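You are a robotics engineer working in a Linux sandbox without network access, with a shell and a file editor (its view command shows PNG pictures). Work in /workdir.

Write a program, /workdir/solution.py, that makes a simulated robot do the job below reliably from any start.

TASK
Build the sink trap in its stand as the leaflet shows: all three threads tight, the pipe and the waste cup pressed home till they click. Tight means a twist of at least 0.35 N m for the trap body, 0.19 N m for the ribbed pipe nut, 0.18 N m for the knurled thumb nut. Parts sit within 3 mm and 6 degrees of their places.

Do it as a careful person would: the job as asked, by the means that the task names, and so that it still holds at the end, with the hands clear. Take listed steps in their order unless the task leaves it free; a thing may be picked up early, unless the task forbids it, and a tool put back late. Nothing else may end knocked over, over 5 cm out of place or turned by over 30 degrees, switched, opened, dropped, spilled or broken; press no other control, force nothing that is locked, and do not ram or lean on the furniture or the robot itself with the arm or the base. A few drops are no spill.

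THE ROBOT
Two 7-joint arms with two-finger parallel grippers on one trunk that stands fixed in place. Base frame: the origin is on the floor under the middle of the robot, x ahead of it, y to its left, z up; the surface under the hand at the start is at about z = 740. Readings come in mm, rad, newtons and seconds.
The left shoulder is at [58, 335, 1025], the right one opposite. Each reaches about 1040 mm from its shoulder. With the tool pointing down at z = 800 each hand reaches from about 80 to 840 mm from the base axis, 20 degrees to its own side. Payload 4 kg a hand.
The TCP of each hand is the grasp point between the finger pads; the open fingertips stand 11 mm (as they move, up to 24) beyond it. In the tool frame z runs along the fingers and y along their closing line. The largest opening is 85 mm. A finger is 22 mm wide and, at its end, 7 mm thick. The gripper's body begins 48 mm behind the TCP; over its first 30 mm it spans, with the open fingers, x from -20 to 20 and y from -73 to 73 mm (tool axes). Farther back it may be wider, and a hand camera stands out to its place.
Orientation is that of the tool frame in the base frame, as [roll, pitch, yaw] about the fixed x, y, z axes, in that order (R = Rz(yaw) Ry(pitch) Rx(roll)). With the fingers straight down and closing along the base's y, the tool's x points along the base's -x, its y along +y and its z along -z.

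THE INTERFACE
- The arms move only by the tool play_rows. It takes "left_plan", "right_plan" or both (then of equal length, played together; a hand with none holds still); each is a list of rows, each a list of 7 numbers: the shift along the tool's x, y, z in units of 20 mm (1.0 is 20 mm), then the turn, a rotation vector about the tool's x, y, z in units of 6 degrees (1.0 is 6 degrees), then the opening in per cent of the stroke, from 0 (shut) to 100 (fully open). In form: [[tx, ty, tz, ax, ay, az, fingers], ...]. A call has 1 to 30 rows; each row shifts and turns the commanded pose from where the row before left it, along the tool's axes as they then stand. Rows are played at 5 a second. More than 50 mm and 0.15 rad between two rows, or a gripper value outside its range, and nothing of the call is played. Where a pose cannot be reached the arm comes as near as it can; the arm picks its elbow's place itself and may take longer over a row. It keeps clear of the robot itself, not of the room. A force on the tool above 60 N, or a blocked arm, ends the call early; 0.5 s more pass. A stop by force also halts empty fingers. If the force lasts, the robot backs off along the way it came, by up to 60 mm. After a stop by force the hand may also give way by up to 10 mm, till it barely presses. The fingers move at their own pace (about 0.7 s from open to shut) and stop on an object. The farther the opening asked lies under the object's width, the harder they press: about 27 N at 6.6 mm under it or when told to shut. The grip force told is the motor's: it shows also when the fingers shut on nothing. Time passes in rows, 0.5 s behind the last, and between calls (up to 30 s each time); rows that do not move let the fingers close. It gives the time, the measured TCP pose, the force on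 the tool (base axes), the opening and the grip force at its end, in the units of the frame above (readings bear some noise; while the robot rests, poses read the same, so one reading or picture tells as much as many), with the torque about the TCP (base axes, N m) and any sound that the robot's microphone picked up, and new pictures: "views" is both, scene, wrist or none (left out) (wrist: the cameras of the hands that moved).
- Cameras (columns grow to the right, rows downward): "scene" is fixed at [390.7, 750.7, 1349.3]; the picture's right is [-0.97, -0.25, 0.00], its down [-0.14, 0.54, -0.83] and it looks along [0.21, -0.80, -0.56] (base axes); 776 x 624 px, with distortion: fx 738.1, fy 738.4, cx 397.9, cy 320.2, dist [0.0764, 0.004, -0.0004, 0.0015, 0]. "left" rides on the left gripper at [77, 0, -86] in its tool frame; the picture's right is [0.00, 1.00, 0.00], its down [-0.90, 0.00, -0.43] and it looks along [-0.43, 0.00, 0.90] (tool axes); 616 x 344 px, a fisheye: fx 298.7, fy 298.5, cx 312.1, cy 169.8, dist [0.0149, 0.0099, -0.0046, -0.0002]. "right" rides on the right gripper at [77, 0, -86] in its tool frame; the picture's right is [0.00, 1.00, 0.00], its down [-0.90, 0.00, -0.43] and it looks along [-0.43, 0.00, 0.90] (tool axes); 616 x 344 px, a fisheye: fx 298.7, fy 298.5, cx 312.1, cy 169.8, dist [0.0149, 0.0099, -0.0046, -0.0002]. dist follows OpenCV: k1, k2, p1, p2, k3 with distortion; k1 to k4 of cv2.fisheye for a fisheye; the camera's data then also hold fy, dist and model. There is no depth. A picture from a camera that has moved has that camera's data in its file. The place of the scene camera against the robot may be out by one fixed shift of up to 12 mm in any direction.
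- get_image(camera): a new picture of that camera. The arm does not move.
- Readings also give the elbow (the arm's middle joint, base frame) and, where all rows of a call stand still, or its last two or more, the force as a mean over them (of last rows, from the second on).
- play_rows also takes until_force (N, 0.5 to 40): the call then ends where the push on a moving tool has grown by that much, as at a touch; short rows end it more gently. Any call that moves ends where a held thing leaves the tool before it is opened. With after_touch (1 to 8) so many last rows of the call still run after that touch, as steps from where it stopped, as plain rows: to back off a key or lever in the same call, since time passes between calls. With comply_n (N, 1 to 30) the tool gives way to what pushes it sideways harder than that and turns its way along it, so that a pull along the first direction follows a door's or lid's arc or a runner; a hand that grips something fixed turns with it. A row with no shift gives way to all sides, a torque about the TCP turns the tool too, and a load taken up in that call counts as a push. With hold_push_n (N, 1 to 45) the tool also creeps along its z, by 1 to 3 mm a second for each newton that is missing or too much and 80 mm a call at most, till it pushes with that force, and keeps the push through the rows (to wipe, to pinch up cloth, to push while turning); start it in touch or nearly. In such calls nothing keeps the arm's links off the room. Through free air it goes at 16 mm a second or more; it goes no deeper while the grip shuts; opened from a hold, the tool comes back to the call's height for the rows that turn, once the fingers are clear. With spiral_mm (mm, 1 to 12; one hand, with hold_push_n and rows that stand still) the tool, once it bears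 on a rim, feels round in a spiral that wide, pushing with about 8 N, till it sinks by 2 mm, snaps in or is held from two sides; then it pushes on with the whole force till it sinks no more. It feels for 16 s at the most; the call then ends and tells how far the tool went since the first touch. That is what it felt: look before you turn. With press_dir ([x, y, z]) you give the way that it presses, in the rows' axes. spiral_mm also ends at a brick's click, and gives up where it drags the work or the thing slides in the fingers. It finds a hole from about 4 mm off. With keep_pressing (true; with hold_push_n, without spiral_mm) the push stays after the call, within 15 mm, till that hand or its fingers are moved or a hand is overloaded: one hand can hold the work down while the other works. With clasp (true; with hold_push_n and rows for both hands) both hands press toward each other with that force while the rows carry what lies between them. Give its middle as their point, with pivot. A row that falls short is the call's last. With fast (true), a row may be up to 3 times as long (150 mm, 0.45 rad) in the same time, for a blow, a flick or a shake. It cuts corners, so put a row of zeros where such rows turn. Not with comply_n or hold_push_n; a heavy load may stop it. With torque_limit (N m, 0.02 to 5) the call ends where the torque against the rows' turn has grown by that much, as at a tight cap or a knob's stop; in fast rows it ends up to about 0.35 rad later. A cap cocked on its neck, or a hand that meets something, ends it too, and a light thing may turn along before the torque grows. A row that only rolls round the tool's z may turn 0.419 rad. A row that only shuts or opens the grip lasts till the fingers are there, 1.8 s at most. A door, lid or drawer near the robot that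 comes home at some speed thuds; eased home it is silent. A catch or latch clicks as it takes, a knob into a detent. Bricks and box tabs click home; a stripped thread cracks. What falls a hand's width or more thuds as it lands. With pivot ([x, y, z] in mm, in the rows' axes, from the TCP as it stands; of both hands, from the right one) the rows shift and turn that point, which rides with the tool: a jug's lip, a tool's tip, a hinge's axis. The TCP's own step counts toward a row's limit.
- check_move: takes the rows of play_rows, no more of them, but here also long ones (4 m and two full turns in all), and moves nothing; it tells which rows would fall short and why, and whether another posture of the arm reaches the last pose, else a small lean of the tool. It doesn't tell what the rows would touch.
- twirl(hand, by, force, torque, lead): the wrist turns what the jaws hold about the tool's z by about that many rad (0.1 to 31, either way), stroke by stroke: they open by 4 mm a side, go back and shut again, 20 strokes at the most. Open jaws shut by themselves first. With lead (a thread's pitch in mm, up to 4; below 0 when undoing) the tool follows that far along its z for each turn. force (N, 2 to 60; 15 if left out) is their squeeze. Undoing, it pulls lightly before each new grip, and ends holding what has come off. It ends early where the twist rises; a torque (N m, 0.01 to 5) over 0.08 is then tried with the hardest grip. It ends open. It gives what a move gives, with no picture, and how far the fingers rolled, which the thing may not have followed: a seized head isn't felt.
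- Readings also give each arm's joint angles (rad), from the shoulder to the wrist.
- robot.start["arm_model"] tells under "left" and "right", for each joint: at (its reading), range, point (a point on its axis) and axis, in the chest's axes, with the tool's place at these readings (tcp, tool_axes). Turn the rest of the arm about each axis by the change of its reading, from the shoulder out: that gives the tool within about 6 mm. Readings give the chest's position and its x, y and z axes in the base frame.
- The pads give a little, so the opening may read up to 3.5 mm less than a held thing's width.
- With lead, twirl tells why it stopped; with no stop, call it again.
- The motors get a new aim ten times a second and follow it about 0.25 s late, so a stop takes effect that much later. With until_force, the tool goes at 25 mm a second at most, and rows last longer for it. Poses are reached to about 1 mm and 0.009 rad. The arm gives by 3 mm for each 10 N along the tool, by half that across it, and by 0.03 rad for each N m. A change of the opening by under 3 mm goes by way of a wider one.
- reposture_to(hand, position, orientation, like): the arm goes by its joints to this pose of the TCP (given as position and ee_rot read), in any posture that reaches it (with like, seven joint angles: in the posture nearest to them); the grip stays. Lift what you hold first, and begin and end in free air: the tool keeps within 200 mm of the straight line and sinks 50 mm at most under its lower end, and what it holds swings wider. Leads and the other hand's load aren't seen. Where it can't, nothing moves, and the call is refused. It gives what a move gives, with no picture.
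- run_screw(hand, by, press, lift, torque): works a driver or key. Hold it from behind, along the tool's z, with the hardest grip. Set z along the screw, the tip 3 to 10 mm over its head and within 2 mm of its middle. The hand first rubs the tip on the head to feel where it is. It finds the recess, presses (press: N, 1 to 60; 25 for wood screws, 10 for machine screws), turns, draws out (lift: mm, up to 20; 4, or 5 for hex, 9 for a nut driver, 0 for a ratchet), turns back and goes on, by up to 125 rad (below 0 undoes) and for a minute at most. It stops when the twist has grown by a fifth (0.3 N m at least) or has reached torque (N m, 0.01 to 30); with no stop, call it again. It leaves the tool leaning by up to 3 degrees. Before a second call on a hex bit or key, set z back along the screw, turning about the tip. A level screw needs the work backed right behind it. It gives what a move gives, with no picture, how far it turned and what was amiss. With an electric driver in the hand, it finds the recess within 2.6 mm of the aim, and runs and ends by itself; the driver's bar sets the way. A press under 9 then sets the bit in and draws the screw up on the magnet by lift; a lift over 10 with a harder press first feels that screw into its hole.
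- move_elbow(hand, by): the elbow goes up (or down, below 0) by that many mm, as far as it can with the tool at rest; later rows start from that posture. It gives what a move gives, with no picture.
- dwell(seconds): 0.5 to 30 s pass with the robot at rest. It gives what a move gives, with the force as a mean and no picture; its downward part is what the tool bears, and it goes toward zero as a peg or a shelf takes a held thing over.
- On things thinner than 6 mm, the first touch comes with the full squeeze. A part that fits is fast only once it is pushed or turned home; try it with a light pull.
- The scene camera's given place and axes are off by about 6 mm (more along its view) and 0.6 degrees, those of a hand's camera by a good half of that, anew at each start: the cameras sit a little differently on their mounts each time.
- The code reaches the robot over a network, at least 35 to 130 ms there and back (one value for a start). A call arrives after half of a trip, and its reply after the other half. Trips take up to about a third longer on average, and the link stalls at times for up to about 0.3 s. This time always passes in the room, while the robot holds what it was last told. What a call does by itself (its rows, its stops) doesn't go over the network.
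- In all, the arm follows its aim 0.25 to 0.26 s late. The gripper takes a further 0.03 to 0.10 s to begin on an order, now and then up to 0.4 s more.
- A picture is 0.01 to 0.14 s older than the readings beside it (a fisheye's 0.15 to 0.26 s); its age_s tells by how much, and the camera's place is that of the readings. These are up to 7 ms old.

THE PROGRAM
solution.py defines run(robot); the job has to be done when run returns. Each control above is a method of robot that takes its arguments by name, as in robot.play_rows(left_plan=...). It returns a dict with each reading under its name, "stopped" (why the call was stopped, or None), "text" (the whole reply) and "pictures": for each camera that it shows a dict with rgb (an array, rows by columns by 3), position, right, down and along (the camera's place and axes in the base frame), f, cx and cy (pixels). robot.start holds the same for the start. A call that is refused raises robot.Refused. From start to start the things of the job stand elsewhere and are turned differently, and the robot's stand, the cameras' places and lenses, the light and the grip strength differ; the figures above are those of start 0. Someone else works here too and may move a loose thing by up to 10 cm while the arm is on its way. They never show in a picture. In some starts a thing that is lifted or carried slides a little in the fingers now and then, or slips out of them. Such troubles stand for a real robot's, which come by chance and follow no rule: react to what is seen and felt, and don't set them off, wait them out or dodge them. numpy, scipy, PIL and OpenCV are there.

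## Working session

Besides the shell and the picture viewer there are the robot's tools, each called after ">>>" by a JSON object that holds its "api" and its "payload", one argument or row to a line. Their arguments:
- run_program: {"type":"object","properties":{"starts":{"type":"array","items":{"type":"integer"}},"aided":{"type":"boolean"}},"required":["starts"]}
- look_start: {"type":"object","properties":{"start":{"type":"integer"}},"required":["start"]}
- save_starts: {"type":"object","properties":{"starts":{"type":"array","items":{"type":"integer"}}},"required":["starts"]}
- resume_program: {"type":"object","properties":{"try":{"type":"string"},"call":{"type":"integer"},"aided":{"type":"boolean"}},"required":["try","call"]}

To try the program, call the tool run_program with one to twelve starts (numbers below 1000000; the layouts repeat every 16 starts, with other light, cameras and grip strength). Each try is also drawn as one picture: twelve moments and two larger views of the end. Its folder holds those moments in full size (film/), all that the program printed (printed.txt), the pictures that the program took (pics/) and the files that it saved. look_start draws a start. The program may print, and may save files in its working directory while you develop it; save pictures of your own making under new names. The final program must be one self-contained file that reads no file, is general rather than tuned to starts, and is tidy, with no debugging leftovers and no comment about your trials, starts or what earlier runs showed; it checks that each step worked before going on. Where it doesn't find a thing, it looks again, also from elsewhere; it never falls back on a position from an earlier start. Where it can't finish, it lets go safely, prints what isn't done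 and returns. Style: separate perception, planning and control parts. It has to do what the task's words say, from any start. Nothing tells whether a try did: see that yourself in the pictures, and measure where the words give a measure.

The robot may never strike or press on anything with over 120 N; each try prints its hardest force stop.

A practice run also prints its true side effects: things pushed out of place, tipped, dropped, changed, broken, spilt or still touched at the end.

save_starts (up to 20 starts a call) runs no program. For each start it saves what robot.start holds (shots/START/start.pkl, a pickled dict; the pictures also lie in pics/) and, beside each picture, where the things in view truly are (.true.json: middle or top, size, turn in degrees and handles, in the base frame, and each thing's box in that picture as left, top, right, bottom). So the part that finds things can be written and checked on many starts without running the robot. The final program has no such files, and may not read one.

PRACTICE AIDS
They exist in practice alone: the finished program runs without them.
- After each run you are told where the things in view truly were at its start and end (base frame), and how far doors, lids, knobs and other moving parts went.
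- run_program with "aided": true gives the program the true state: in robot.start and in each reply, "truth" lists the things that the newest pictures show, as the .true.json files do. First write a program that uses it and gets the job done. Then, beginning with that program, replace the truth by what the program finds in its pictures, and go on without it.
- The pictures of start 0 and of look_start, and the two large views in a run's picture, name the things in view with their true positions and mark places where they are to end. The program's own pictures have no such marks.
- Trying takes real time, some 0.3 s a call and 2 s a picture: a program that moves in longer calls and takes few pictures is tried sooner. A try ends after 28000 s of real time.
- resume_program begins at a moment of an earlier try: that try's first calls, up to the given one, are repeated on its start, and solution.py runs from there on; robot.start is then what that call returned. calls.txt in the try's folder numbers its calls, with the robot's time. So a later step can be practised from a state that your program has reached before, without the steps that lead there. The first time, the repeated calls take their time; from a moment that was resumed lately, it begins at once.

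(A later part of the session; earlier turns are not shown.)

```bash
cd /workdir && cat src/i_job.py
```

```text
# ---------------------------------------------------------------- the job: looking

def survey(rig, shift=0.0):
    """Pictures of the whole table from both hands."""
    views = []
    for x, y, z, yaw, lean in [(650, 130, 1025, 170, 22), (650, 330, 1025, 170, 22), (450, 330, 1050, 45, 0),
                               (430, 120, 1050, 5, 0)]:
        views += rig.look_from({arm: Pose(np.array([x - shift, (y + shift) * arm.side, z - shift / 3]),
                                          (yaw + shift / 2) * arm.side, (lean, 0)) for arm in rig.world.arms})
    go_home(rig, *rig.world.arms)
    return views


def locate(rig, parts, views=None):
    """Looks for these parts in the pictures, then over the whole table, then again from other places."""
    world = rig.world
    for part in parts:
        world.places.pop(part, None)
    for shift in ([None] if views else []) + [0, 45]:
        missing = [part for part in parts if part not in world.places]
        if missing:
            seen = views if shift is None else survey(rig, shift)
            world.places.update(find_parts(seen, world.room, missing, world.others()))
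    report("located", *parts)  #dev


def calibrate(rig):
    """Each hand looks at a seal from all round, which tells how its camera really sits."""
    world = rig.world
    targets = {world.left: BOWL_SEAL, world.right: GASKET}
    for _ in range(3):
        locate(rig, [seal for seal in targets.values() if seal not in world.places])
        poses = {arm: calibration_poses(world, arm, world.places[seal].p)
                 for arm, seal in targets.items() if seal in world.places}
        views = [view for goals in zip(*poses.values()) for view in rig.look_from(dict(zip(poses, goals)))]
        for arm in poses:
            seal = targets[arm]
            place = fit_mount([view for view in views if view.mount is arm.mount], world.room, seal,
                              world.places.pop(seal), world.others())
            if place:
                world.places[targets.pop(arm)] = place
        if not targets:
            return
    raise Trouble("the cameras could not be set")


def take_stock(rig):
    world = rig.world
    for arm in world.arms:
        rig.reposture(arm, arm.home)
    views = survey(rig)
    world.room = find_room(views)
    locate(rig, PARTS, views)
    calibrate(rig)
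    world.room = refit_room(views, world.room)


def look_at_tower(rig, arm, pose, part):
    """Finds that built part exactly, seen from the pose; a held part is found in the hand as well."""
    world = rig.world
    for yaw in (0, 50, -50):
        turned = pose.turned(yaw, world.places[part].p)
        if yaw and not arm.reaches(turned):
            continue
        view, = rig.look_from({arm: arm.drawn_in(turned)})
        others = world.others(part)
        if arm.part:
            arm.hold = find_in_hand(view, arm.part, arm.hold) or arm.hold
            others.append((arm.part, carried_by(arm.pose, arm.hold)))
        place = find_upright(view, part, world.places[part], others)
        if place:
            world.shift_tower(part, place)
            report("tower", part)  #dev
            return view
    find_tower(rig)
    raise Trouble(f"the {part.name} is not where it was built")


def find_tower(rig):
    """Looks for the stand over the whole table. An empty one that has been moved has to be set up anew."""
    world = rig.world
    stand = find_parts(survey(rig), world.room, [STAND], world.others(*world.built)).get(STAND)
    if stand and world.built == [STAND] and np.linalg.norm(stand.p - world.site.p) > 10:
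        world.places[STAND], world.built = stand, []
    elif stand:
        world.shift_tower(STAND, stand)
        world.site = replace(world.site, p=world.places[STAND].p)


# ---------------------------------------------------------------- the job: taking and setting down

def go_home(rig, *arms):
    for arm in arms:
        if np.linalg.norm(arm.pose.lean) > 70:
            rig.travel({arm: arm.level})
            rig.reposture(arm, arm.home)
    away = {arm: arm.home for arm in arms if effort(arm.pose, arm.home) > 15}
    if away:
        rig.travel(away)


def pick_up(rig, part, planner):
    """Looks at the part from close by and lifts it. Returns the arm, or None if the planner has no grasp."""
    world = rig.world
    for _ in range(5):
        if part not in world.places:
            locate(rig, [part])
        if part not in world.places:
            raise Trouble(f"the {part.name} is nowhere to be seen")
        grasp = planner(world, part, rig.can_reach)
        trace("grasp", part.name, grasp and (grasp.arm.name, grasp.pose, grasp.slant, grasp.opening))  #dev
        if grasp is None:
            return None
        arm = grasp.arm
        go_home(rig, world.other(arm))
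        arm.asked = grasp.opening
        views = [rig.look_from({arm: arm.drawn_in(grasp.pose.backed(back))})[0] for back in (110, 45)]
        place = find_again(views, world.room, part, world.places[part], world.others(part))
        if place is None:
            poses = searching_poses(world, arm, world.places[part].p)
            locate(rig, [part], [rig.look_from({arm: pose})[0] for pose in poses])
            continue
        world.places[part] = place
        report("close", part)  #dev
        grasp = planner(world, part, rig.can_reach)
        if grasp and grasp.arm is arm and effort(arm.pose, grasp.pose.backed(45)) < 200:
            take(rig, grasp)
            return arm
    raise Trouble(f"the {part.name} does not stay where it is seen")


def reach_in(rig, arm, pose, distance):
    """Comes to a pose along the fingers, and backs off if anything is in the way."""
    rig.align(arm, pose.backed(distance), within=1.0)
    if rig.feel(arm, pose, force=5, step=4):
        rig.move(arm, pose.backed(distance))
        raise Trouble(f"the {arm.name} hand met something")
    rig.align(arm, pose, within=0.6)


def take(rig, grasp):
    world, arm, part = rig.world, grasp.arm, grasp.part
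    arm.asked = grasp.opening
    if part.is_seal:
        widths = np.linspace(2 * part.radius, grasp.width + 3, 6)
        reach_in(rig, arm, grasp.pose.backed(finger_reach(widths[0]) - finger_reach(grasp.width)), 45)
        rig.close_in_stages(arm, widths)
    else:
        reach_in(rig, arm, grasp.pose, 45)
    rig.fingers(arm, 0)
    trace("  gripped", part.name, arm.opening, rig.read(arm, "finger_force"), arm.pose.p - grasp.pose.p, rig.read(arm, "force"))  #dev
    if abs(arm.opening - grasp.width) > (9 if part.is_seal else 4):
        let_go(rig, arm, grasp.opening)
        raise Trouble(f"the {part.name} was not gripped well")
    arm.part, arm.hold = part, centred(relative_to(arm.pose, world.places.pop(part)), grasp.hold, part)
    rig.move(arm, arm.drawn_in(arm.pose.moved(UP * 35)))
    report("lifted", part)  #dev


def let_go(rig, arm, opening, back=50):
    arm.part = None
    rig.fingers(arm, min(opening, 85))
    rig.move(arm, arm.drawn_in(arm.pose.backed(back)))


def set_down(rig, arm):
    """Sets the held part down on the table, feeling for it."""
    world, part = rig.world, arm.part
    for height in (35, 8):
        pose = plan_setting_down(world, arm, part, arm.hold, rig.can_reach)
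        trace("set down", part.name, pose)  #dev
        if pose is None:
            raise Trouble(f"there is no place for the {part.name}")
        rig.travel({arm: pose.moved(UP * height)}, still=2)
        if height > 10:
            arm.hold = find_in_hand(rig.look(arm), part, arm.hold) or arm.hold
    rig.feel(arm, pose.moved(-UP * 12), force=3, step=1.5)
    trace("  touched", arm.pose.p - pose.p)  #dev
    world.places[part] = world.room.settled(part, carried_by(arm.pose, arm.hold))
    let_go(rig, arm, 42 if part is STAND else max(arm.opening, 2 * part.radius * part.is_seal) + 14)
    report("set down", part)  #dev


def empty_hands(rig):
    for arm in rig.world.arms:
        if arm.part:
            set_down(rig, arm)


def shift_part(rig, part):
    go_home(rig, *rig.world.arms)
    arm = pick_up(rig, part, plan_moving_grasp)
    if arm is None:
        raise Trouble(f"the {part.name} cannot be gripped where it lies")
    set_down(rig, arm)
    return arm


def fetch(rig, part):
    """Gets the part into a hand so that it can be built in, turning it up or bringing it nearer first if need be."""
    for _ in range(5):
        arm = pick_up(rig, part, plan_direct_grasp)
        if arm:
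            return arm
        shift_part(rig, part)
    raise Trouble(f"the {part.name} does not come upright")


def set_up_stand(rig):
    """Clears a site that both hands reach, and puts the stand there."""
    world = rig.world
    empty_hands(rig)
    if STAND not in world.places:
        locate(rig, [STAND])
    if STAND not in world.places:
        raise Trouble("the stand is nowhere to be seen")
    world.site, blocking = plan_site(world)
    trace("site", world.site.p, world.site.yaw, [part.name for part in blocking])  #dev
    for part in blocking:
        shift_part(rig, part)
    if not np.allclose(world.site.p, world.places[STAND].p):
        shift_part(rig, STAND)
    stand = world.places[STAND]
    world.places[STAND] = world.room.rest(STAND, turn(UP * stand.yaw), stand.p)
    world.built.append(STAND)


# ---------------------------------------------------------------- the job: putting a part on the trap

def line_up(rig, arm, offset=(0, 0, 0)):
    """Brings the held part just over the trap, on its axis. Returns the pose in which it would be seated."""
    world, part = rig.world, arm.part
    for looked in (False, True):
        pose = plan_building(world, arm, part, arm.hold)
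        if pose is None:
            set_down(rig, arm)
            raise Trouble(f"the {part.name} cannot be built in as it is held")
        rise = world.top() - world.seat(part).p[2]
        if not looked:
            look_at_tower(rig, arm, pose.moved(UP * (rise + 25) + heading(pose.yaw) * 55), GOES_ON[part])
    pose = pose.moved(turn(UP * pose.yaw) @ offset)
    rig.move(arm, pose.moved(UP * (rise + 25)), pose.moved(UP * (rise + 7)))
    rig.align(arm, pose.moved(UP * (rise + 7)))
    report("lined up", part, GOES_ON[part])  #dev
    return pose


def insert(rig, arm):
    """Lowers the held part till it rests on its seat or thread; one that snaps is pressed till it clicks."""
    world, part = rig.world, arm.part
    rest = THREADS[part].travel if part in THREADS else 0
    for offset in [(0, 0, 0), (0, 0, 0), (1.6, 0, 0), (-1.6, 0, 0), (0, 1.4, 0), (0, -1.4, 0)]:
        seated = line_up(rig, arm, offset)
        over = arm.pose
        rig.heard("snap")
        rig.feel(arm, seated.moved(UP * (rest - 6)), force=4, step=2)
        trace("  first touch", arm.pose.p - seated.p, rig.read(arm, "force"), rig.sounds)  #dev
        if part in SNAPS and arm.pose.p[2] - seated.p[2] < 9:
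            rig.feel(arm, arm.pose.moved(-UP * 12), force=9, step=1)
        gap = arm.pose.p[2] - seated.p[2] - rest
        trace("  inserted", part.name, "gap %.1f" % gap, rig.read(arm, "force"), rig.sounds)  #dev
        if rig.heard("snap") if part in SNAPS else gap < SEATED_WITHIN[part]:
            upright = turn(UP * carried_by(arm.pose, arm.hold).yaw)
            world.add(part, Place(world.seat(part).at(rest), upright))
            leave_tower(rig, arm)
            if part is PIPE_NUT and gap > 2.5:
                tamp(rig, arm, part, arm.pose.yaw + 90, opening=36)
            return
        rig.move(arm, over.moved(UP * 10))
    set_down(rig, arm)
    raise Trouble(f"the {part.name} does not go in")


def lay_seal(rig, arm):
    """Lets the squeezed seal spring round just over the rim that it has to pass."""
    world, seal = rig.world, arm.part
    line_up(rig, arm)
    tips = from_frame(arm.pose, hand_points(round(arm.opening)))[:, 2].min()
    lowest = min(tips, seal.lowest(carried_by(arm.pose, arm.hold)))
    rig.align(arm, arm.pose.moved(UP * (world.rim(seal) + 1 - lowest)))
    world.add(seal, world.seat(seal))
    let_go(rig, arm, 2 * seal.radius + 10, back=30)
    report("released", seal, GOES_ON[seal])  #dev


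def tamp(rig, arm, part, line, opening):
    """Slides the fingertips down beside the tube that the part is round, and so pushes the part down."""
    world, reach = rig.world, finger_reach(opening)
    place, arm.asked = world.places[part], opening
    over = closing_along(arm, [*place.p[:2], world.top() + 8 + reach], line)
    rig.travel({arm: over.backed(20)})
    rig.align(arm, over)
    rig.feel(arm, over.at_height(part.highest(place) - 3 + reach), force=7, step=2)
    trace("  tamp", part.name, arm.pose.p[2] - reach - part.highest(place), rig.read(arm, "force"), arm.opening)  #dev
    rig.move(arm, over.backed(20))
    report("tamped", part, GOES_ON[part])  #dev


def centre_seal(rig, arm, seal, line):
    """Closes the fingers to the seal's width round the trap's axis, which eases the seal off the rim."""
    world, widths = rig.world, 2 * seal.radius + np.array([16, 12, 8, 4, -0.5])
    tips = world.rim(seal) - SEALS[seal].centred_at - 4
    low = closing_along(arm, [*world.places[seal].p[:2], tips + finger_reach(widths[0])], line)
    rise, arm.asked = world.top() + 12 - tips, widths[0]
    rig.travel({arm: low.backed(rise + 15)})
    reach_in(rig, arm, low, rise)
    rig.close_in_stages(arm, widths, rise=4)
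    trace("  closed", arm.opening, rig.read(arm, "force"), rig.read(arm, "finger_force"))  #dev
    let_go(rig, arm, widths[0], back=rise + 15)
    report("centred", seal, GOES_ON[seal])  #dev


def look_at_seal(rig, arm, seal):
    """Where the seal lies on the trap. One that is not there is taken off the list of what is built."""
    world, pose = rig.world, inspecting_pose(rig.world, arm)
    for yaw in (0, 60, -60):
        view, = rig.look_from({arm: arm.drawn_in(pose.turned(yaw, world.places[seal].p))})
        place = find_seal(view, seal, world.seat(seal), world.rim(seal), world.others(seal))
        if place:
            return place
    world.built.remove(seal)
    del world.places[seal]
    raise Trouble(f"the {seal.name} is not on the trap")


def bed_seal(rig, arm, seal):
    """Works the seal down till it is seen lying on its seat."""
    if seal is GASKET:
        for line in (arm.pose.yaw, arm.pose.yaw + 90):
            centre_seal(rig, arm, seal, line)
    for tries in range(6):
        place = look_at_seal(rig, arm, seal)
        off = seal.middle(place) - seal.middle(rig.world.seat(seal))
        if np.linalg.norm(off[:2]) < 2.2 and off[2] < 2 and place.tilt < 3.5:
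            return
        line = bearing(off + place.axis * seal.radius) + (0, 0, 45, -45, 90, 0)[tries]
        centre_seal(rig, arm, seal, line)
        if seal is PIPE_SEAL or tries:
            tamp(rig, arm, seal, line, SEALS[seal].tamping)
    raise Trouble(f"the {seal.name} does not lie flat")


def put_on(rig, part):
    world = rig.world
    if STAND not in world.built:
        set_up_stand(rig)
    arm = next((arm for arm in world.arms if arm.part is part), None)
    if part not in world.built:
        arm = arm or fetch(rig, part)
        (lay_seal if part.is_seal else insert)(rig, arm)
    if part.is_seal:
        bed_seal(rig, arm or world.right, part)
    report("put on", part, GOES_ON[part])  #dev


# ---------------------------------------------------------------- the job: threads

def hold_tower(rig, part):
    """The left hand takes hold of the bowl or the cup from the side, so that it cannot turn."""
    world, arm = rig.world, rig.world.left
    pose = holding_pose(Place(np.array([*world.places[part].p[:2], world.places[STAND].p[2]]), world.site.R), part)
    go_home(rig, *world.arms)
    rig.fingers(arm, 85)
    rig.reposture(arm, arm.level)
    rig.travel({arm: pose.backed(80).at_height(max(pose.p[2] + 10, 900))})
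    rig.travel({arm: pose.backed(80)})
    trace("  holder", rig.read(arm, "joint angles"), rig.read(arm, "elbow"))  #dev
    rig.move(arm, pose.backed(50))
    reach_in(rig, arm, pose, 50)
    rig.fingers(arm, 0)
    trace("  holding", arm.opening, rig.read(arm, "force"))  #dev
    if abs(arm.opening - GRIPS[part].width) > 3.5:
        raise Trouble(f"the {part.name} is not held well")


def release_tower(rig):
    arm = rig.world.left
    let_go(rig, arm, 85, back=80)
    rig.travel({arm: arm.pose.at_height(max(arm.pose.p[2], 900))})
    go_home(rig, arm)


def grip_built(rig, arm, part, grip, yaw):
    """Grips a part of the trap from above."""
    world = rig.world
    pose = Pose(world.places[part].at(grip.height - grip.depth + finger_reach(grip.width)), yaw)
    rise = world.top() + 12 + finger_reach(grip.width) - pose.p[2]
    arm.asked = grip.width + 16
    rig.travel({arm: pose.backed(rise)})
    reach_in(rig, arm, pose, rise)
    shut_on(rig, arm, grip)


def grip_barrel(rig, arm):
    """Grips the body's barrel to both sides of its outlet."""
    world = rig.world
    look_at_tower(rig, arm, inspecting_pose(world, arm), BODY)
    first = arm.above(world.places[BODY].p, FIRST_TWIST).yaw
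    grip_built(rig, arm, BODY, BARREL, first - (first - world.places[BODY].yaw) % 180)


def leave_tower(rig, arm):
    """Lets go of the trap and rises clear of it."""
    let_go(rig, arm, arm.opening + 16, back=rig.world.top() + 45 - arm.pose.p[2])


def shut_on(rig, arm, grip):
    rig.fingers(arm, 0)
    trace("  shut", arm.opening, rig.read(arm, "finger_force"), rig.read(arm, "force"), rig.read(arm, "moment"), rig.sounds)  #dev
    if abs(arm.opening - grip.width) > 3.5:
        raise Trouble("the part to be turned is not between the fingers")


def wind_back(rig, arm, part):
    """Opens, turns back to the start of a stroke and grips again."""
    start = arm.above([*rig.world.places[part].p[:2], arm.pose.p[2]], FIRST_TWIST)
    rig.fingers(arm, GRIPS[part].width + 13)
    rig.roll(arm, arm.pose.yaw - start.yaw, pace=22)
    rig.align(arm, start, within=0.6)
    shut_on(rig, arm, GRIPS[part])


def stroke(rig, arm, part, angle, pace, limit):
    """One clockwise stroke with a light push. Returns whether the twist reached the limit."""
    world, thread = rig.world, THREADS[part]
    angle = min(angle, rig.turning_room(arm))
    height = arm.pose.p[2]  #dev
    turned, stiff = rig.roll(arm, angle, pace, hold_push_n=3, torque_limit=limit)
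    place = world.places[part].turned(turn(-UP * turned), world.places[part].p)
    world.places[part] = place.moved(UP * max(-thread.pitch * turned / 360, world.seat(part).p[2] - place.p[2]))
    trace("  stroke %.0f/%.0f" % (turned, angle), stiff, "dz %.1f" % (arm.pose.p[2] - height), rig.read(arm, "force"), rig.read(arm, "moment"), arm.opening, rig.sounds, truly(part))  #dev
    return stiff


def run_down(rig, arm, part):
    """Spins the part down its thread, to just short of where it stiffens."""
    world, thread, stiff, stalls = rig.world, THREADS[part], False, 0
    grip_built(rig, arm, part, GRIPS[part], arm.above(world.places[part].p, FIRST_TWIST).yaw)
    while world.turning_left(part) > thread.ramp + 35 and stalls < 2:
        if stiff or rig.turning_room(arm) < 30:
            wind_back(rig, arm, part)
        stiff = stroke(rig, arm, part, world.turning_left(part) - thread.ramp - 25, 12, 0.7 * thread.tight)
        stalls += stiff


def twist_home(rig, arm, part):
    """Turns the part slowly, each time with a fresh grip, till the twist reaches its limit. Returns whether it did."""
    for _ in range(8):
        if part is BODY:
            leave_tower(rig, arm)
            grip_barrel(rig, arm)
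        else:
            wind_back(rig, arm, part)
        if stroke(rig, arm, part, 90, 3, THREADS[part].limit):
            return True
    return False


def tighten(rig, part):
    """The left hand holds the trap while the right one screws the part down till it is tight."""
    world, arm = rig.world, rig.world.right
    hold_tower(rig, CUP if part is THUMB_NUT else BOWL)
    look_at_tower(rig, arm, inspecting_pose(world, arm), PIPE if part is PIPE_NUT else part)
    run_down(rig, arm, part)
    tight = twist_home(rig, arm, part)
    leave_tower(rig, arm)
    release_tower(rig)
    trace("  turning left %.0f" % world.turning_left(part))  #dev
    if not tight:
        raise Trouble(f"the {part.name} does not come tight")
    if world.turning_left(part) > 270:
        raise Trouble(f"the {part.name} binds before it is down")
    world.places[part] = replace(world.places[part], p=world.seat(part).p)


def aim_outlet(rig):
    """Turns the trap in its stand till the outlet lies along it, as the leaflet shows."""
    world, arm = rig.world, rig.world.right
    for _ in range(4):
        pose = outlet_pose(world, arm)
        view = look_at_tower(rig, arm, pose, BODY)
        stand = find_upright(view, STAND, world.places[STAND], world.others(STAND)) or world.places[STAND]
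        world.places[STAND] = replace(world.places[STAND], R=stand.R)
        error = wrap(world.places[BODY].yaw - stand.yaw, 180)
        trace("outlet off by %.1f" % error, truly(BODY), truly(STAND))  #dev
        if abs(error) < 2.5:
            return
        top = world.built[-1]
        grip_built(rig, arm, top, GRIPS[top], arm.above(stand.p, 180 - error / 2).yaw)
        turned, _ = rig.roll(arm, error, pace=6)
        leave_tower(rig, arm)
        world.places[BODY] = world.places[BODY].turned(turn(-UP * turned), world.places[BODY].p)
    raise Trouble("the outlet does not stay along the stand")


def press_tower(rig):
    """Presses on the finished trap, which takes both snaps home and tells its height."""
    world, arm = rig.world, rig.world.right
    look_at_tower(rig, arm, inspecting_pose(world, arm), THUMB_NUT)
    arm.asked = 6.0
    top = arm.above(world.places[THUMB_NUT].at(THUMB_NUT.height + finger_reach(arm.asked)))
    rig.travel({arm: top.backed(14)})
    rig.feel(arm, top.backed(-8), force=9, step=1)
    gap = arm.pose.p[2] - top.p[2]
    trace("pressed %.1f" % gap, rig.read(arm, "force"), rig.sounds)  #dev
    rig.move(arm, top.backed(30))
    arm.asked = 85.0
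    if gap > 3:
        raise Trouble("the trap stands higher than it should")


# ---------------------------------------------------------------- the job

def steps():
    """The leaflet's steps: what each is to achieve, the function that does it, and its arguments."""
    yield "find the parts", take_stock, ()
    yield "set up the stand", set_up_stand, ()
    for part in PARTS[1:]:
        yield f"put on the {part.name}", put_on, (part,)
        if part in THREADS:
            yield f"tighten the {part.name}", tighten, (part,)
        if part in (BODY, THUMB_NUT):
            yield "turn the outlet along the stand", aim_outlet, ()
    yield "press the snaps home", press_tower, ()


def recover(rig):
    """Frees hands that grip the trap and takes the empty ones clear, so that a step can be tried again."""
    world = rig.world
    rig.wait(2)
    for arm in (world.right, world.left):
        if arm.part is None:
            let_go(rig, arm, arm.opening + 16, back=70 if effort(arm.pose, arm.home) > 15 else 0)
            go_home(rig, arm)


def attempt(rig, aim, step, arguments):
    """Tries a step a few times. Returns whether it worked."""
    for _ in range(4):
        try:
            trace("==", aim)  #dev
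            step(rig, *arguments)
            return True
        except (Trouble, rig.robot.Refused) as trouble:
            print(f"While trying to {aim}: {trouble}.")
            with suppress(Trouble, rig.robot.Refused):
                recover(rig)
    return False


def stand_clear(rig):
    empty_hands(rig)
    go_home(rig, *rig.world.arms)


def run(robot):
    rig, todo = Rig(robot, World()), list(steps())
    while todo and attempt(rig, *todo[0]):
        todo.pop(0)
    attempt(rig, "take the hands clear", stand_clear, ())
    print("Not done: " + "; ".join(aim for aim, _, _ in todo) if todo else "The trap is built.")
```

>>> {"api": "run_program", "payload": {
  "starts": [29,30,16,24,23,19,17,18,20,25,27,21],
  "aided": true
}}

```text
start 29: the program ran to its end; ended at 648 s after 378 calls; force stops 0; side effects: none; picture: runs/034_start29/film.png
truly, at the start (base frame, mm): trap stand middle [527.0, 66.0, 769.0], turned 1.0 degrees; trap bowl middle [355.0, 122.0, 771.0], turned 161.0 degrees; bowl seal middle [655.0, 170.0, 756.0], turned -90.0 degrees; pipe seal middle [695.0, -140.0, 757.0], turned -90.0 degrees; sink gasket middle [600.0, -260.0, 756.0], turned -90.0 degrees; steel waste flange middle [701.0, -261.0, 754.0], turned -85.0 degrees; trap body middle [544.0, 224.0, 781.0], turned 86.0 degrees; inlet pipe middle [614.0, 351.0, 786.0], turned -24.0 degrees; ribbed pipe nut middle [605.0, -111.0, 756.0], turned 156.0 degrees; waste cup middle [424.0, -75.0, 764.0], turned 34.0 degrees; knurled thumb nut middle [392.0, -197.0, 755.0], turned -59.0 degrees; green drying board middle [605.0, 10.0, 747.0], turned -90.0 degrees
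truly, at the end (base frame, mm): trap stand middle [527.0, 66.0, 769.0], turned 1.0 degrees; trap bowl middle [527.0, 67.0, 798.0], turned 83.0 degrees; bowl seal middle [527.0, 67.0, 819.0], turned -168.0 degrees; pipe seal middle [535.0, 69.0, 938.0], turned -61.0 degrees; sink gasket middle [600.0, -260.0, 756.0], turned -90.0 degrees; steel waste flange middle [701.0, -261.0, 754.0], turned -85.0 degrees; trap body middle [537.0, 67.0, 855.0], turned 1.0 degrees; inlet pipe middle [527.0, 67.0, 904.0], turned -54.0 degrees; ribbed pipe nut middle [605.0, -111.0, 756.0], turned 156.0 degrees; waste cup middle [424.0, -75.0, 764.0], turned 34.0 degrees; knurled thumb nut middle [392.0, -197.0, 755.0], turned -59.0 degrees
While trying to put on the pipe seal: the pipe seal is not on the trap.
While trying to put on the pipe seal: the pipe seal is nowhere to be seen.
While trying to put on the pipe seal: the pipe seal is nowhere to be seen.
While trying to put on the pipe seal: the pipe seal is nowhere to be seen.
Not done: put on the pipe seal; put on the pipe nut; tighten the pipe nut; put on the waste cup; put on the sink gasket; put on the waste flange; put on the thumb nut; tighten the thumb nut; turn the outlet along the stand; press the snaps home
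time 647.9 cpu 62 calls 378 pics 103 MB 216

start 30: the program ran to its end; ended at 911 s after 496 calls; force stops 0; side effects: none; picture: runs/034_start30/film.png
truly, at the start (base frame, mm): trap stand middle [637.0, -10.0, 769.0], turned -70.0 degrees; trap bowl middle [492.0, 228.0, 778.0], turned -117.0 degrees; bowl seal middle [655.0, 170.0, 756.0], turned -90.0 degrees; pipe seal middle [695.0, -140.0, 757.0], turned -90.0 degrees; sink gasket middle [600.0, -260.0, 756.0], turned -90.0 degrees; steel waste flange middle [756.0, -259.0, 754.0], turned -99.0 degrees; trap body middle [667.0, 331.0, 781.0], turned -108.0 degrees; inlet pipe middle [742.0, 167.0, 786.0], turned -89.0 degrees; ribbed pipe nut middle [384.0, 13.0, 749.0], turned 30.0 degrees; waste cup middle [622.0, -347.0, 771.0], turned -46.0 degrees; knurled thumb nut middle [394.0, 96.0, 755.0], turned -122.0 degrees; green drying board middle [605.0, 10.0, 747.0], turned -90.0 degrees; sink trap leaflet middle [876.0, 6.0, 873.0], turned -89.0 degrees
truly, at the end (base frame, mm): trap stand middle [529.0, 0.0, 769.0], turned -90.0 degrees; trap bowl middle [529.0, 0.0, 798.0], turned -85.0 degrees; bowl seal middle [529.0, 1.0, 819.0], turned -60.0 degrees; trap body middle [528.0, -10.0, 855.0], turned -95.0 degrees; ribbed pipe nut middle [529.0, 0.0, 890.0], turned -59.0 degrees; knurled thumb nut middle [383.0, 146.0, 755.0], turned -122.0 degrees
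While trying to put on the thumb nut: the thumb nut was not gripped well.
While trying to put on the thumb nut: the thumb nut was not gripped well.
While trying to put on the thumb nut: the thumb nut was not gripped well.
While trying to put on the thumb nut: the thumb nut was not gripped well.
Not done: put on the thumb nut; tighten the thumb nut; turn the outlet along the stand; press the snaps home
time 910.6 cpu 71 calls 496 pics 79 MB 202

start 16: the program ran to its end; ended at 1281 s after 673 calls; force stops 0; side effects: none; picture: runs/034_start16/film.png
truly, at the start (base frame, mm): trap stand middle [565.0, -65.0, 769.0], turned -33.0 degrees; trap bowl middle [773.0, 216.0, 778.0], turned 50.0 degrees; bowl seal middle [705.0, 120.0, 756.0], turned -90.0 degrees; pipe seal middle [745.0, -190.0, 757.0], turned -90.0 degrees; sink gasket middle [650.0, -310.0, 756.0], turned -90.0 degrees; steel waste flange middle [450.0, -363.0, 748.0], turned 76.0 degrees; trap body middle [698.0, 350.0, 781.0], turned -34.0 degrees; inlet pipe middle [439.0, 100.0, 755.0], turned -89.0 degrees; ribbed pipe nut middle [734.0, -337.0, 756.0], turned -83.0 degrees; waste cup middle [822.0, -307.0, 768.0], turned 94.0 degrees; knurled thumb nut middle [783.0, 1.0, 762.0], turned 110.0 degrees; green drying board middle [655.0, -40.0, 747.0], turned -90.0 degrees
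truly, at the end (base frame, mm): trap stand middle [562.0, 0.0, 769.0], turned -91.0 degrees; trap bowl middle [562.0, 1.0, 798.0], turned 15.0 degrees; bowl seal middle [562.0, 0.0, 819.0], turned -125.0 degrees; sink gasket middle [593.0, 107.0, 749.0], turned -151.0 degrees; steel waste flange middle [562.0, 1.0, 966.0], turned 105.0 degrees; trap body middle [562.0, -9.0, 855.0], turned -90.0 degrees; inlet pipe middle [562.0, 1.0, 904.0], turned -84.0 degrees; ribbed pipe nut middle [562.0, 1.0, 890.0], turned -129.0 degrees; waste cup middle [562.0, 1.0, 951.0], turned 136.0 degrees; knurled thumb nut middle [562.0, 1.0, 977.0], turned -68.0 degrees
The trap is built.
time 1281.0 cpu 77 calls 673 pics 85 MB 202

start 24: the program ran to its end; ended at 493 s after 264 calls; force stops 0; side effects: none; picture: runs/034_start24/film.png
truly, at the start (base frame, mm): trap stand middle [608.0, 34.0, 769.0], turned -95.0 degrees; trap bowl middle [768.0, -50.0, 778.0], turned -131.0 degrees; bowl seal middle [705.0, 170.0, 756.0], turned -90.0 degrees; pipe seal middle [745.0, -140.0, 757.0], turned -90.0 degrees; sink gasket middle [650.0, -260.0, 756.0], turned -90.0 degrees; steel waste flange middle [566.0, -354.0, 754.0], turned -167.0 degrees; trap body middle [466.0, 109.0, 776.0], turned 172.0 degrees; inlet pipe middle [447.0, 249.0, 755.0], turned 88.0 degrees; ribbed pipe nut middle [374.0, -43.0, 749.0], turned -57.0 degrees; waste cup middle [786.0, -338.0, 771.0], turned 90.0 degrees; knurled thumb nut middle [796.0, -126.0, 762.0], turned 13.0 degrees; green drying board middle [655.0, 10.0, 747.0], turned -90.0 degrees
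truly, at the end (base frame, mm): trap stand middle [589.0, 0.0, 769.0], turned -90.0 degrees; trap bowl middle [589.0, 0.0, 798.0], turned 174.0 degrees; bowl seal middle [589.0, 1.0, 819.0], turned -175.0 degrees; pipe seal middle [745.0, -140.0, 757.0], turned -90.0 degrees; sink gasket middle [650.0, -260.0, 756.0], turned -90.0 degrees; steel waste flange middle [566.0, -354.0, 754.0], turned -167.0 degrees; trap body middle [588.0, 11.0, 855.0], turned 98.0 degrees; inlet pipe middle [447.0, 249.0, 755.0], turned 88.0 degrees; ribbed pipe nut middle [374.0, -43.0, 749.0], turned -57.0 degrees; waste cup middle [786.0, -338.0, 771.0], turned 90.0 degrees; knurled thumb nut middle [796.0, -126.0, 762.0], turned 13.0 degrees
While trying to put on the inlet pipe: a hand did not get to its goal.
While trying to put on the inlet pipe: a hand did not get to its goal.
While trying to put on the inlet pipe: a hand did not get to its goal.
While trying to put on the inlet pipe: a hand did not get to its goal.
Not done: put on the inlet pipe; put on the pipe seal; put on the pipe nut; tighten the pipe nut; put on the waste cup; put on the sink gasket; put on the waste flange; put on the thumb nut; tighten the thumb nut; turn the outlet along the stand; press the snaps home
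time 492.6 cpu 55 calls 264 pics 42 MB 195

start 23: the program ran to its end; ended at 901 s after 512 calls; force stops 0; side effects: none; picture: runs/034_start23/film.png
truly, at the start (base frame, mm): trap stand middle [640.0, -32.0, 769.0], turned 178.0 degrees; trap bowl middle [771.0, 318.0, 778.0], turned 145.0 degrees; bowl seal middle [705.0, 120.0, 756.0], turned -90.0 degrees; pipe seal middle [745.0, -190.0, 757.0], turned -90.0 degrees; sink gasket middle [650.0, -310.0, 756.0], turned -90.0 degrees; steel waste flange middle [766.0, -369.0, 754.0], turned 118.0 degrees; trap body middle [478.0, 16.0, 778.0], turned -88.0 degrees; inlet pipe middle [505.0, 259.0, 786.0], turned -21.0 degrees; ribbed pipe nut middle [576.0, -178.0, 756.0], turned -101.0 degrees; waste cup middle [786.0, -81.0, 771.0], turned -24.0 degrees; knurled thumb nut middle [832.0, -283.0, 753.0], turned 83.0 degrees; green drying board middle [655.0, -40.0, 747.0], turned -90.0 degrees
truly, at the end (base frame, mm): trap stand middle [428.0, -119.0, 762.0], turned -90.0 degrees; trap bowl middle [428.0, -119.0, 791.0], turned 138.0 degrees; bowl seal middle [428.0, -119.0, 812.0], turned -86.0 degrees; pipe seal middle [428.0, -119.0, 885.0], turned -70.0 degrees; sink gasket middle [644.0, -331.0, 754.0], turned -80.0 degrees; steel waste flange middle [766.0, -369.0, 754.0], turned 118.0 degrees; trap body middle [428.0, -129.0, 848.0], turned -90.0 degrees; inlet pipe middle [428.0, -119.0, 897.0], turned -50.0 degrees; ribbed pipe nut middle [428.0, -119.0, 883.0], turned -143.0 degrees; waste cup middle [428.0, -119.0, 944.0], turned -24.0 degrees; knurled thumb nut middle [832.0, -283.0, 753.0], turned 83.0 degrees
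While trying to put on the sink gasket: a move was stopped: stopped in row 6 (right hand): the held thing left the tool; the commanded pose is now the measured one.
While trying to put on the sink gasket: the sink gasket was not gripped well.
While trying to put on the sink gasket: the sink gasket was not gripped well.
While trying to put on the sink gasket: a move was stopped: stopped in row 6 (right hand): the held thing left the tool; the commanded pose is now the measured one.
Not done: put on the sink gasket; put on the waste flange; put on the thumb nut; tighten the thumb nut; turn the outlet along the stand; press the snaps home
time 900.6 cpu 71 calls 512 pics 75 MB 194

start 19: the program ran to its end; ended at 892 s after 468 calls; force stops 0; side effects: trap gasket on the floor; picture: runs/034_start19/film.png
truly, at the start (base frame, mm): trap stand middle [729.0, -98.0, 769.0], turned 64.0 degrees; trap bowl middle [512.0, 8.0, 778.0], turned -11.0 degrees; bowl seal middle [705.0, 70.0, 756.0], turned -90.0 degrees; pipe seal middle [745.0, -240.0, 757.0], turned -90.0 degrees; sink gasket middle [650.0, -360.0, 756.0], turned -90.0 degrees; steel waste flange middle [522.0, -88.0, 754.0], turned 153.0 degrees; trap body middle [531.0, 230.0, 781.0], turned -29.0 degrees; inlet pipe middle [624.0, 151.0, 786.0], turned -46.0 degrees; ribbed pipe nut middle [618.0, 75.0, 756.0], turned 80.0 degrees; waste cup middle [792.0, -435.0, 771.0], turned -132.0 degrees; knurled thumb nut middle [708.0, -429.0, 762.0], turned 36.0 degrees; green drying board middle [655.0, -90.0, 747.0], turned -90.0 degrees
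truly, at the end (base frame, mm): trap stand middle [395.0, -3.0, 762.0], turned 90.0 degrees; trap bowl middle [396.0, -3.0, 791.0], turned -22.0 degrees; bowl seal middle [396.0, -3.0, 812.0], turned -148.0 degrees; steel waste flange middle [522.0, -88.0, 754.0], turned 153.0 degrees; trap body middle [395.0, -13.0, 848.0], turned -91.0 degrees; inlet pipe middle [396.0, -3.0, 897.0], turned -84.0 degrees; ribbed pipe nut middle [396.0, -3.0, 883.0], turned -5.0 degrees; waste cup middle [396.0, -3.0, 944.0], turned -87.0 degrees; knurled thumb nut middle [708.0, -429.0, 762.0], turned 36.0 degrees; linen tray middle [620.0, 640.0, 754.0], turned -90.0 degrees
While trying to put on the sink gasket: the sink gasket left the fingers.
While trying to put on the sink gasket: the sink gasket is nowhere to be seen.
While trying to put on the sink gasket: the sink gasket is nowhere to be seen.
While trying to put on the sink gasket: the sink gasket is nowhere to be seen.
Not done: put on the sink gasket; put on the waste flange; put on the thumb nut; tighten the thumb nut; turn the outlet along the stand; press the snaps home
time 891.6 cpu 69 calls 468 pics 103 MB 194

start 17: the program ran to its end; ended at 565 s after 316 calls; force stops 0; side effects: none; picture: runs/034_start17/film.png
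truly, at the start (base frame, mm): trap stand middle [605.0, 41.0, 769.0], turned 24.0 degrees; trap bowl middle [649.0, 457.0, 778.0], turned -68.0 degrees; bowl seal middle [705.0, 220.0, 756.0], turned -90.0 degrees; pipe seal middle [745.0, -90.0, 757.0], turned -90.0 degrees; sink gasket middle [650.0, -210.0, 756.0], turned -90.0 degrees; steel waste flange middle [534.0, -130.0, 754.0], turned -126.0 degrees; trap body middle [474.0, 228.0, 777.0], turned 156.0 degrees; inlet pipe middle [740.0, 303.0, 786.0], turned -132.0 degrees; ribbed pipe nut middle [416.0, 60.0, 749.0], turned 8.0 degrees; waste cup middle [773.0, -163.0, 771.0], turned 122.0 degrees; knurled thumb nut middle [677.0, -153.0, 762.0], turned -1.0 degrees; green drying board middle [655.0, 60.0, 747.0], turned -90.0 degrees
truly, at the end (base frame, mm): trap stand middle [545.0, -1.0, 769.0], turned 90.0 degrees; trap bowl middle [544.0, -1.0, 798.0], turned -160.0 degrees; bowl seal middle [544.0, -1.0, 819.0], turned 177.0 degrees; pipe seal middle [737.0, -54.0, 750.0], turned -83.0 degrees; sink gasket middle [650.0, -210.0, 756.0], turned -90.0 degrees; steel waste flange middle [534.0, -130.0, 754.0], turned -126.0 degrees; trap body middle [544.0, 9.0, 855.0], turned 90.0 degrees; inlet pipe middle [544.0, -1.0, 904.0], turned -162.0 degrees; ribbed pipe nut middle [416.0, 60.0, 749.0], turned 8.0 degrees; waste cup middle [773.0, -163.0, 771.0], turned 122.0 degrees; knurled thumb nut middle [677.0, -153.0, 762.0], turned -1.0 degrees
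While trying to put on the pipe seal: the pipe seal was not gripped well.
While trying to put on the pipe seal: a move was stopped: stopped in row 6 (left hand): the held thing left the tool; the commanded pose is now the measured one.
While trying to put on the pipe seal: the pipe seal cannot be gripped where it lies.
While trying to put on the pipe seal: the pipe seal cannot be gripped where it lies.
Not done: put on the pipe seal; put on the pipe nut; tighten the pipe nut; put on the waste cup; put on the sink gasket; put on the waste flange; put on the thumb nut; tighten the thumb nut; turn the outlet along the stand; press the snaps home
time 564.9 cpu 67 calls 316 pics 65 MB 198

start 18: the program ran to its end; ended at 1026 s after 570 calls; force stops 0; side effects: none; picture: runs/034_start18/film.png
truly, at the start (base frame, mm): trap stand middle [459.0, -188.0, 766.0], turned 70.0 degrees; trap bowl middle [484.0, 186.0, 775.0], turned 117.0 degrees; bowl seal middle [705.0, 170.0, 756.0], turned -90.0 degrees; pipe seal middle [745.0, -140.0, 757.0], turned -90.0 degrees; sink gasket middle [650.0, -260.0, 756.0], turned -90.0 degrees; steel waste flange middle [792.0, -329.0, 754.0], turned 7.0 degrees; trap body middle [693.0, 287.0, 781.0], turned 179.0 degrees; inlet pipe middle [771.0, 134.0, 786.0], turned 50.0 degrees; ribbed pipe nut middle [669.0, -160.0, 756.0], turned 93.0 degrees; waste cup middle [693.0, -358.0, 771.0], turned -171.0 degrees; knurled thumb nut middle [778.0, -201.0, 762.0], turned 53.0 degrees; green drying board middle [655.0, 10.0, 747.0], turned -90.0 degrees
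truly, at the end (base frame, mm): trap stand middle [560.0, 0.0, 769.0], turned 90.0 degrees; trap bowl middle [561.0, 0.0, 798.0], turned 65.0 degrees; bowl seal middle [560.0, 0.0, 819.0], turned -158.0 degrees; sink gasket middle [544.0, 94.0, 761.0], turned -41.0 degrees; steel waste flange middle [792.0, -329.0, 754.0], turned 7.0 degrees; trap body middle [561.0, 10.0, 855.0], turned 90.0 degrees; inlet pipe middle [561.0, 0.0, 904.0], turned 39.0 degrees; ribbed pipe nut middle [561.0, 0.0, 890.0], turned 35.0 degrees; waste cup middle [561.0, 0.0, 951.0], turned 157.0 degrees; knurled thumb nut middle [778.0, -201.0, 762.0], turned 53.0 degrees
While trying to set up the stand: the stand left the fingers.
While trying to put on the inlet pipe: the inlet pipe left the fingers.
While trying to put on the sink gasket: the sink gasket left the fingers.
While trying to put on the sink gasket: the sink gasket is nowhere to be seen.
While trying to put on the sink gasket: the sink gasket is nowhere to be seen.
While trying to put on the sink gasket: the sink gasket is nowhere to be seen.
Not done: put on the sink gasket; put on the waste flange; put on the thumb nut; tighten the thumb nut; turn the outlet along the stand; press the snaps home
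time 1025.8 cpu 90 calls 570 pics 150 MB 225

start 20: the program ran to its end; ended at 1043 s after 676 calls; force stops 0; side effects: trap nut is still touched; picture: runs/034_start20/film.png
truly, at the start (base frame, mm): trap stand middle [559.0, -164.0, 769.0], turned 84.0 degrees; trap bowl middle [720.0, -40.0, 778.0], turned 6.0 degrees; bowl seal middle [657.0, 128.0, 756.0], turned -91.0 degrees; pipe seal middle [693.0, -183.0, 757.0], turned -91.0 degrees; sink gasket middle [597.0, -302.0, 756.0], turned -91.0 degrees; steel waste flange middle [467.0, -339.0, 754.0], turned -104.0 degrees; trap body middle [540.0, 193.0, 781.0], turned -22.0 degrees; inlet pipe middle [710.0, 230.0, 786.0], turned -153.0 degrees; ribbed pipe nut middle [435.0, 28.0, 754.0], turned 168.0 degrees; waste cup middle [705.0, -390.0, 771.0], turned -22.0 degrees; knurled thumb nut middle [541.0, -368.0, 762.0], turned 70.0 degrees; green drying board middle [605.0, -32.0, 747.0], turned -91.0 degrees
truly, at the end (base frame, mm): trap stand middle [561.0, 0.0, 769.0], turned 89.0 degrees; trap bowl middle [561.0, 0.0, 798.0], turned -38.0 degrees; pipe seal middle [558.0, -4.0, 940.0], turned -48.0 degrees; sink gasket middle [597.0, -302.0, 756.0], turned -91.0 degrees; steel waste flange middle [467.0, -339.0, 754.0], turned -104.0 degrees; trap body middle [561.0, -10.0, 855.0], turned -91.0 degrees; inlet pipe middle [561.0, 0.0, 904.0], turned -169.0 degrees; ribbed pipe nut middle [561.0, 0.0, 974.0], turned 109.0 degrees; waste cup middle [705.0, -390.0, 771.0], turned -22.0 degrees; knurled thumb nut middle [541.0, -368.0, 762.0], turned 70.0 degrees; green drying board middle [605.0, -32.0, 747.0], turned -91.0 degrees; sink trap leaflet middle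 [883.0, -14.0, 873.0], turned -89.0 degrees; linen tray middle [570.0, 690.0, 754.0], turned -90.0 degrees
While trying to put on the bowl: the bowl left the fingers.
While trying to put on the pipe seal: the pipe seal does not lie flat.
While trying to put on the pipe nut: there is no place for the pipe nut.
While trying to put on the pipe nut: there is no place for the pipe nut.
While trying to put on the pipe nut: there is no place for the pipe nut.
While trying to put on the pipe nut: there is no place for the pipe nut.
While trying to take the hands clear: there is no place for the pipe nut.
While trying to take the hands clear: there is no place for the pipe nut.
While trying to take the hands clear: there is no place for the pipe nut.
While trying to take the hands clear: there is no place for the pipe nut.
Not done: put on the pipe nut; tighten the pipe nut; put on the waste cup; put on the sink gasket; put on the waste flange; put on the thumb nut; tighten the thumb nut; turn the outlet along the stand; press the snaps home
time 1042.8 cpu 105 calls 676 pics 126 MB 226

start 25: the program ran to its end; ended at 1005 s after 538 calls; force stops 0; side effects: none; picture: runs/034_start25/film.png
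truly, at the start (base frame, mm): trap stand middle [451.0, -63.0, 766.0], turned 178.0 degrees; trap bowl middle [766.0, 333.0, 778.0], turned -170.0 degrees; bowl seal middle [705.0, 120.0, 756.0], turned -90.0 degrees; pipe seal middle [745.0, -190.0, 757.0], turned -90.0 degrees; sink gasket middle [650.0, -310.0, 756.0], turned -90.0 degrees; steel waste flange middle [613.0, -179.0, 754.0], turned -116.0 degrees; trap body middle [569.0, 299.0, 781.0], turned -170.0 degrees; inlet pipe middle [807.0, 23.0, 786.0], turned 100.0 degrees; ribbed pipe nut middle [628.0, 88.0, 756.0], turned 64.0 degrees; waste cup middle [696.0, -398.0, 771.0], turned -16.0 degrees; knurled thumb nut middle [781.0, -243.0, 762.0], turned -25.0 degrees; green drying board middle [655.0, -40.0, 747.0], turned -90.0 degrees
truly, at the end (base frame, mm): trap stand middle [560.0, -44.0, 769.0], turned 90.0 degrees; trap bowl middle [560.0, -43.0, 798.0], turned 91.0 degrees; bowl seal middle [560.0, -43.0, 819.0], turned -177.0 degrees; pipe seal middle [560.0, -43.0, 892.0], turned -61.0 degrees; sink gasket middle [561.0, -44.0, 970.0], turned -60.0 degrees; steel waste flange middle [561.0, -44.0, 967.0], turned -117.0 degrees; trap body middle [561.0, -33.0, 855.0], turned 87.0 degrees; inlet pipe middle [560.0, -43.0, 904.0], turned 98.0 degrees; ribbed pipe nut middle [560.0, -43.0, 890.0], turned 57.0 degrees; waste cup middle [560.0, -43.0, 951.0], turned -32.0 degrees; knurled thumb nut middle [560.0, -43.0, 978.0], turned -22.0 degrees
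The trap is built.
time 1004.9 cpu 71 calls 538 pics 66 MB 193

start 27: the program ran to its end; ended at 951 s after 459 calls; force stops 0; side effects: none; picture: runs/034_start27/film.png
truly, at the start (base frame, mm): trap stand middle [526.0, 17.0, 769.0], turned -110.0 degrees; trap bowl middle [570.0, 227.0, 778.0], turned -16.0 degrees; bowl seal middle [655.0, 170.0, 756.0], turned -90.0 degrees; pipe seal middle [695.0, -140.0, 757.0], turned -90.0 degrees; sink gasket middle [600.0, -260.0, 756.0], turned -90.0 degrees; steel waste flange middle [461.0, -322.0, 754.0], turned -160.0 degrees; trap body middle [623.0, 380.0, 781.0], turned -116.0 degrees; inlet pipe middle [705.0, 92.0, 786.0], turned -176.0 degrees; ribbed pipe nut middle [763.0, -271.0, 756.0], turned -30.0 degrees; waste cup middle [606.0, -356.0, 771.0], turned -157.0 degrees; knurled thumb nut middle [659.0, -203.0, 762.0], turned 100.0 degrees; green drying board middle [605.0, 10.0, 747.0], turned -90.0 degrees
truly, at the end (base frame, mm): trap stand middle [526.0, 17.0, 769.0], turned -110.0 degrees; trap bowl middle [526.0, 17.0, 798.0], turned 86.0 degrees; bowl seal middle [526.0, 16.0, 819.0], turned -66.0 degrees; pipe seal middle [526.0, 17.0, 892.0], turned -67.0 degrees; sink gasket middle [526.0, 17.0, 970.0], turned -75.0 degrees; steel waste flange middle [526.0, 17.0, 967.0], turned -130.0 degrees; trap body middle [522.0, 7.0, 855.0], turned -111.0 degrees; inlet pipe middle [526.0, 17.0, 904.0], turned 169.0 degrees; ribbed pipe nut middle [526.0, 17.0, 890.0], turned -20.0 degrees; waste cup middle [526.0, 17.0, 951.0], turned -157.0 degrees; knurled thumb nut middle [526.0, 17.0, 978.0], turned 104.0 degrees
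The trap is built.
time 951.2 cpu 59 calls 459 pics 62 MB 194

start 21: the program ran to its end; ended at 1204 s after 608 calls; force stops 0; side effects: none; picture: runs/034_start21/film.png
truly, at the start (base frame, mm): trap stand middle [655.0, -40.0, 769.0], turned -90.0 degrees; trap bowl middle [776.0, -82.0, 778.0], turned 4.0 degrees; bowl seal middle [705.0, 120.0, 756.0], turned -90.0 degrees; pipe seal middle [745.0, -190.0, 757.0], turned -90.0 degrees; sink gasket middle [650.0, -310.0, 756.0], turned -90.0 degrees; steel waste flange middle [381.0, -124.0, 748.0], turned -56.0 degrees; trap body middle [536.0, 277.0, 781.0], turned -100.0 degrees; inlet pipe middle [702.0, 201.0, 786.0], turned -158.0 degrees; ribbed pipe nut middle [594.0, -190.0, 756.0], turned 18.0 degrees; waste cup middle [754.0, -395.0, 771.0], turned -102.0 degrees; knurled thumb nut middle [534.0, -15.0, 762.0], turned -167.0 degrees; green drying board middle [655.0, -40.0, 747.0], turned -90.0 degrees
truly, at the end (base frame, mm): trap stand middle [426.0, 44.0, 762.0], turned -90.0 degrees; trap bowl middle [426.0, 44.0, 791.0], turned 91.0 degrees; bowl seal middle [425.0, 44.0, 812.0], turned -27.0 degrees; sink gasket middle [426.0, 44.0, 963.0], turned -54.0 degrees; steel waste flange middle [425.0, 45.0, 960.0], turned -34.0 degrees; trap body middle [425.0, 34.0, 848.0], turned -92.0 degrees; inlet pipe middle [426.0, 44.0, 897.0], turned 169.0 degrees; ribbed pipe nut middle [426.0, 44.0, 883.0], turned 18.0 degrees; waste cup middle [426.0, 44.0, 944.0], turned -59.0 degrees; knurled thumb nut middle [427.0, 45.0, 975.0], turned -168.0 degrees
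While trying to tighten the thumb nut: the part to be turned is not between the fingers.
While trying to tighten the thumb nut: the part to be turned is not between the fingers.
While trying to tighten the thumb nut: the part to be turned is not between the fingers.
While trying to tighten the thumb nut: the part to be turned is not between the fingers.
Not done: tighten the thumb nut; turn the outlet along the stand; press the snaps home
time 1204.2 cpu 75 calls 608 pics 83 MB 198
```

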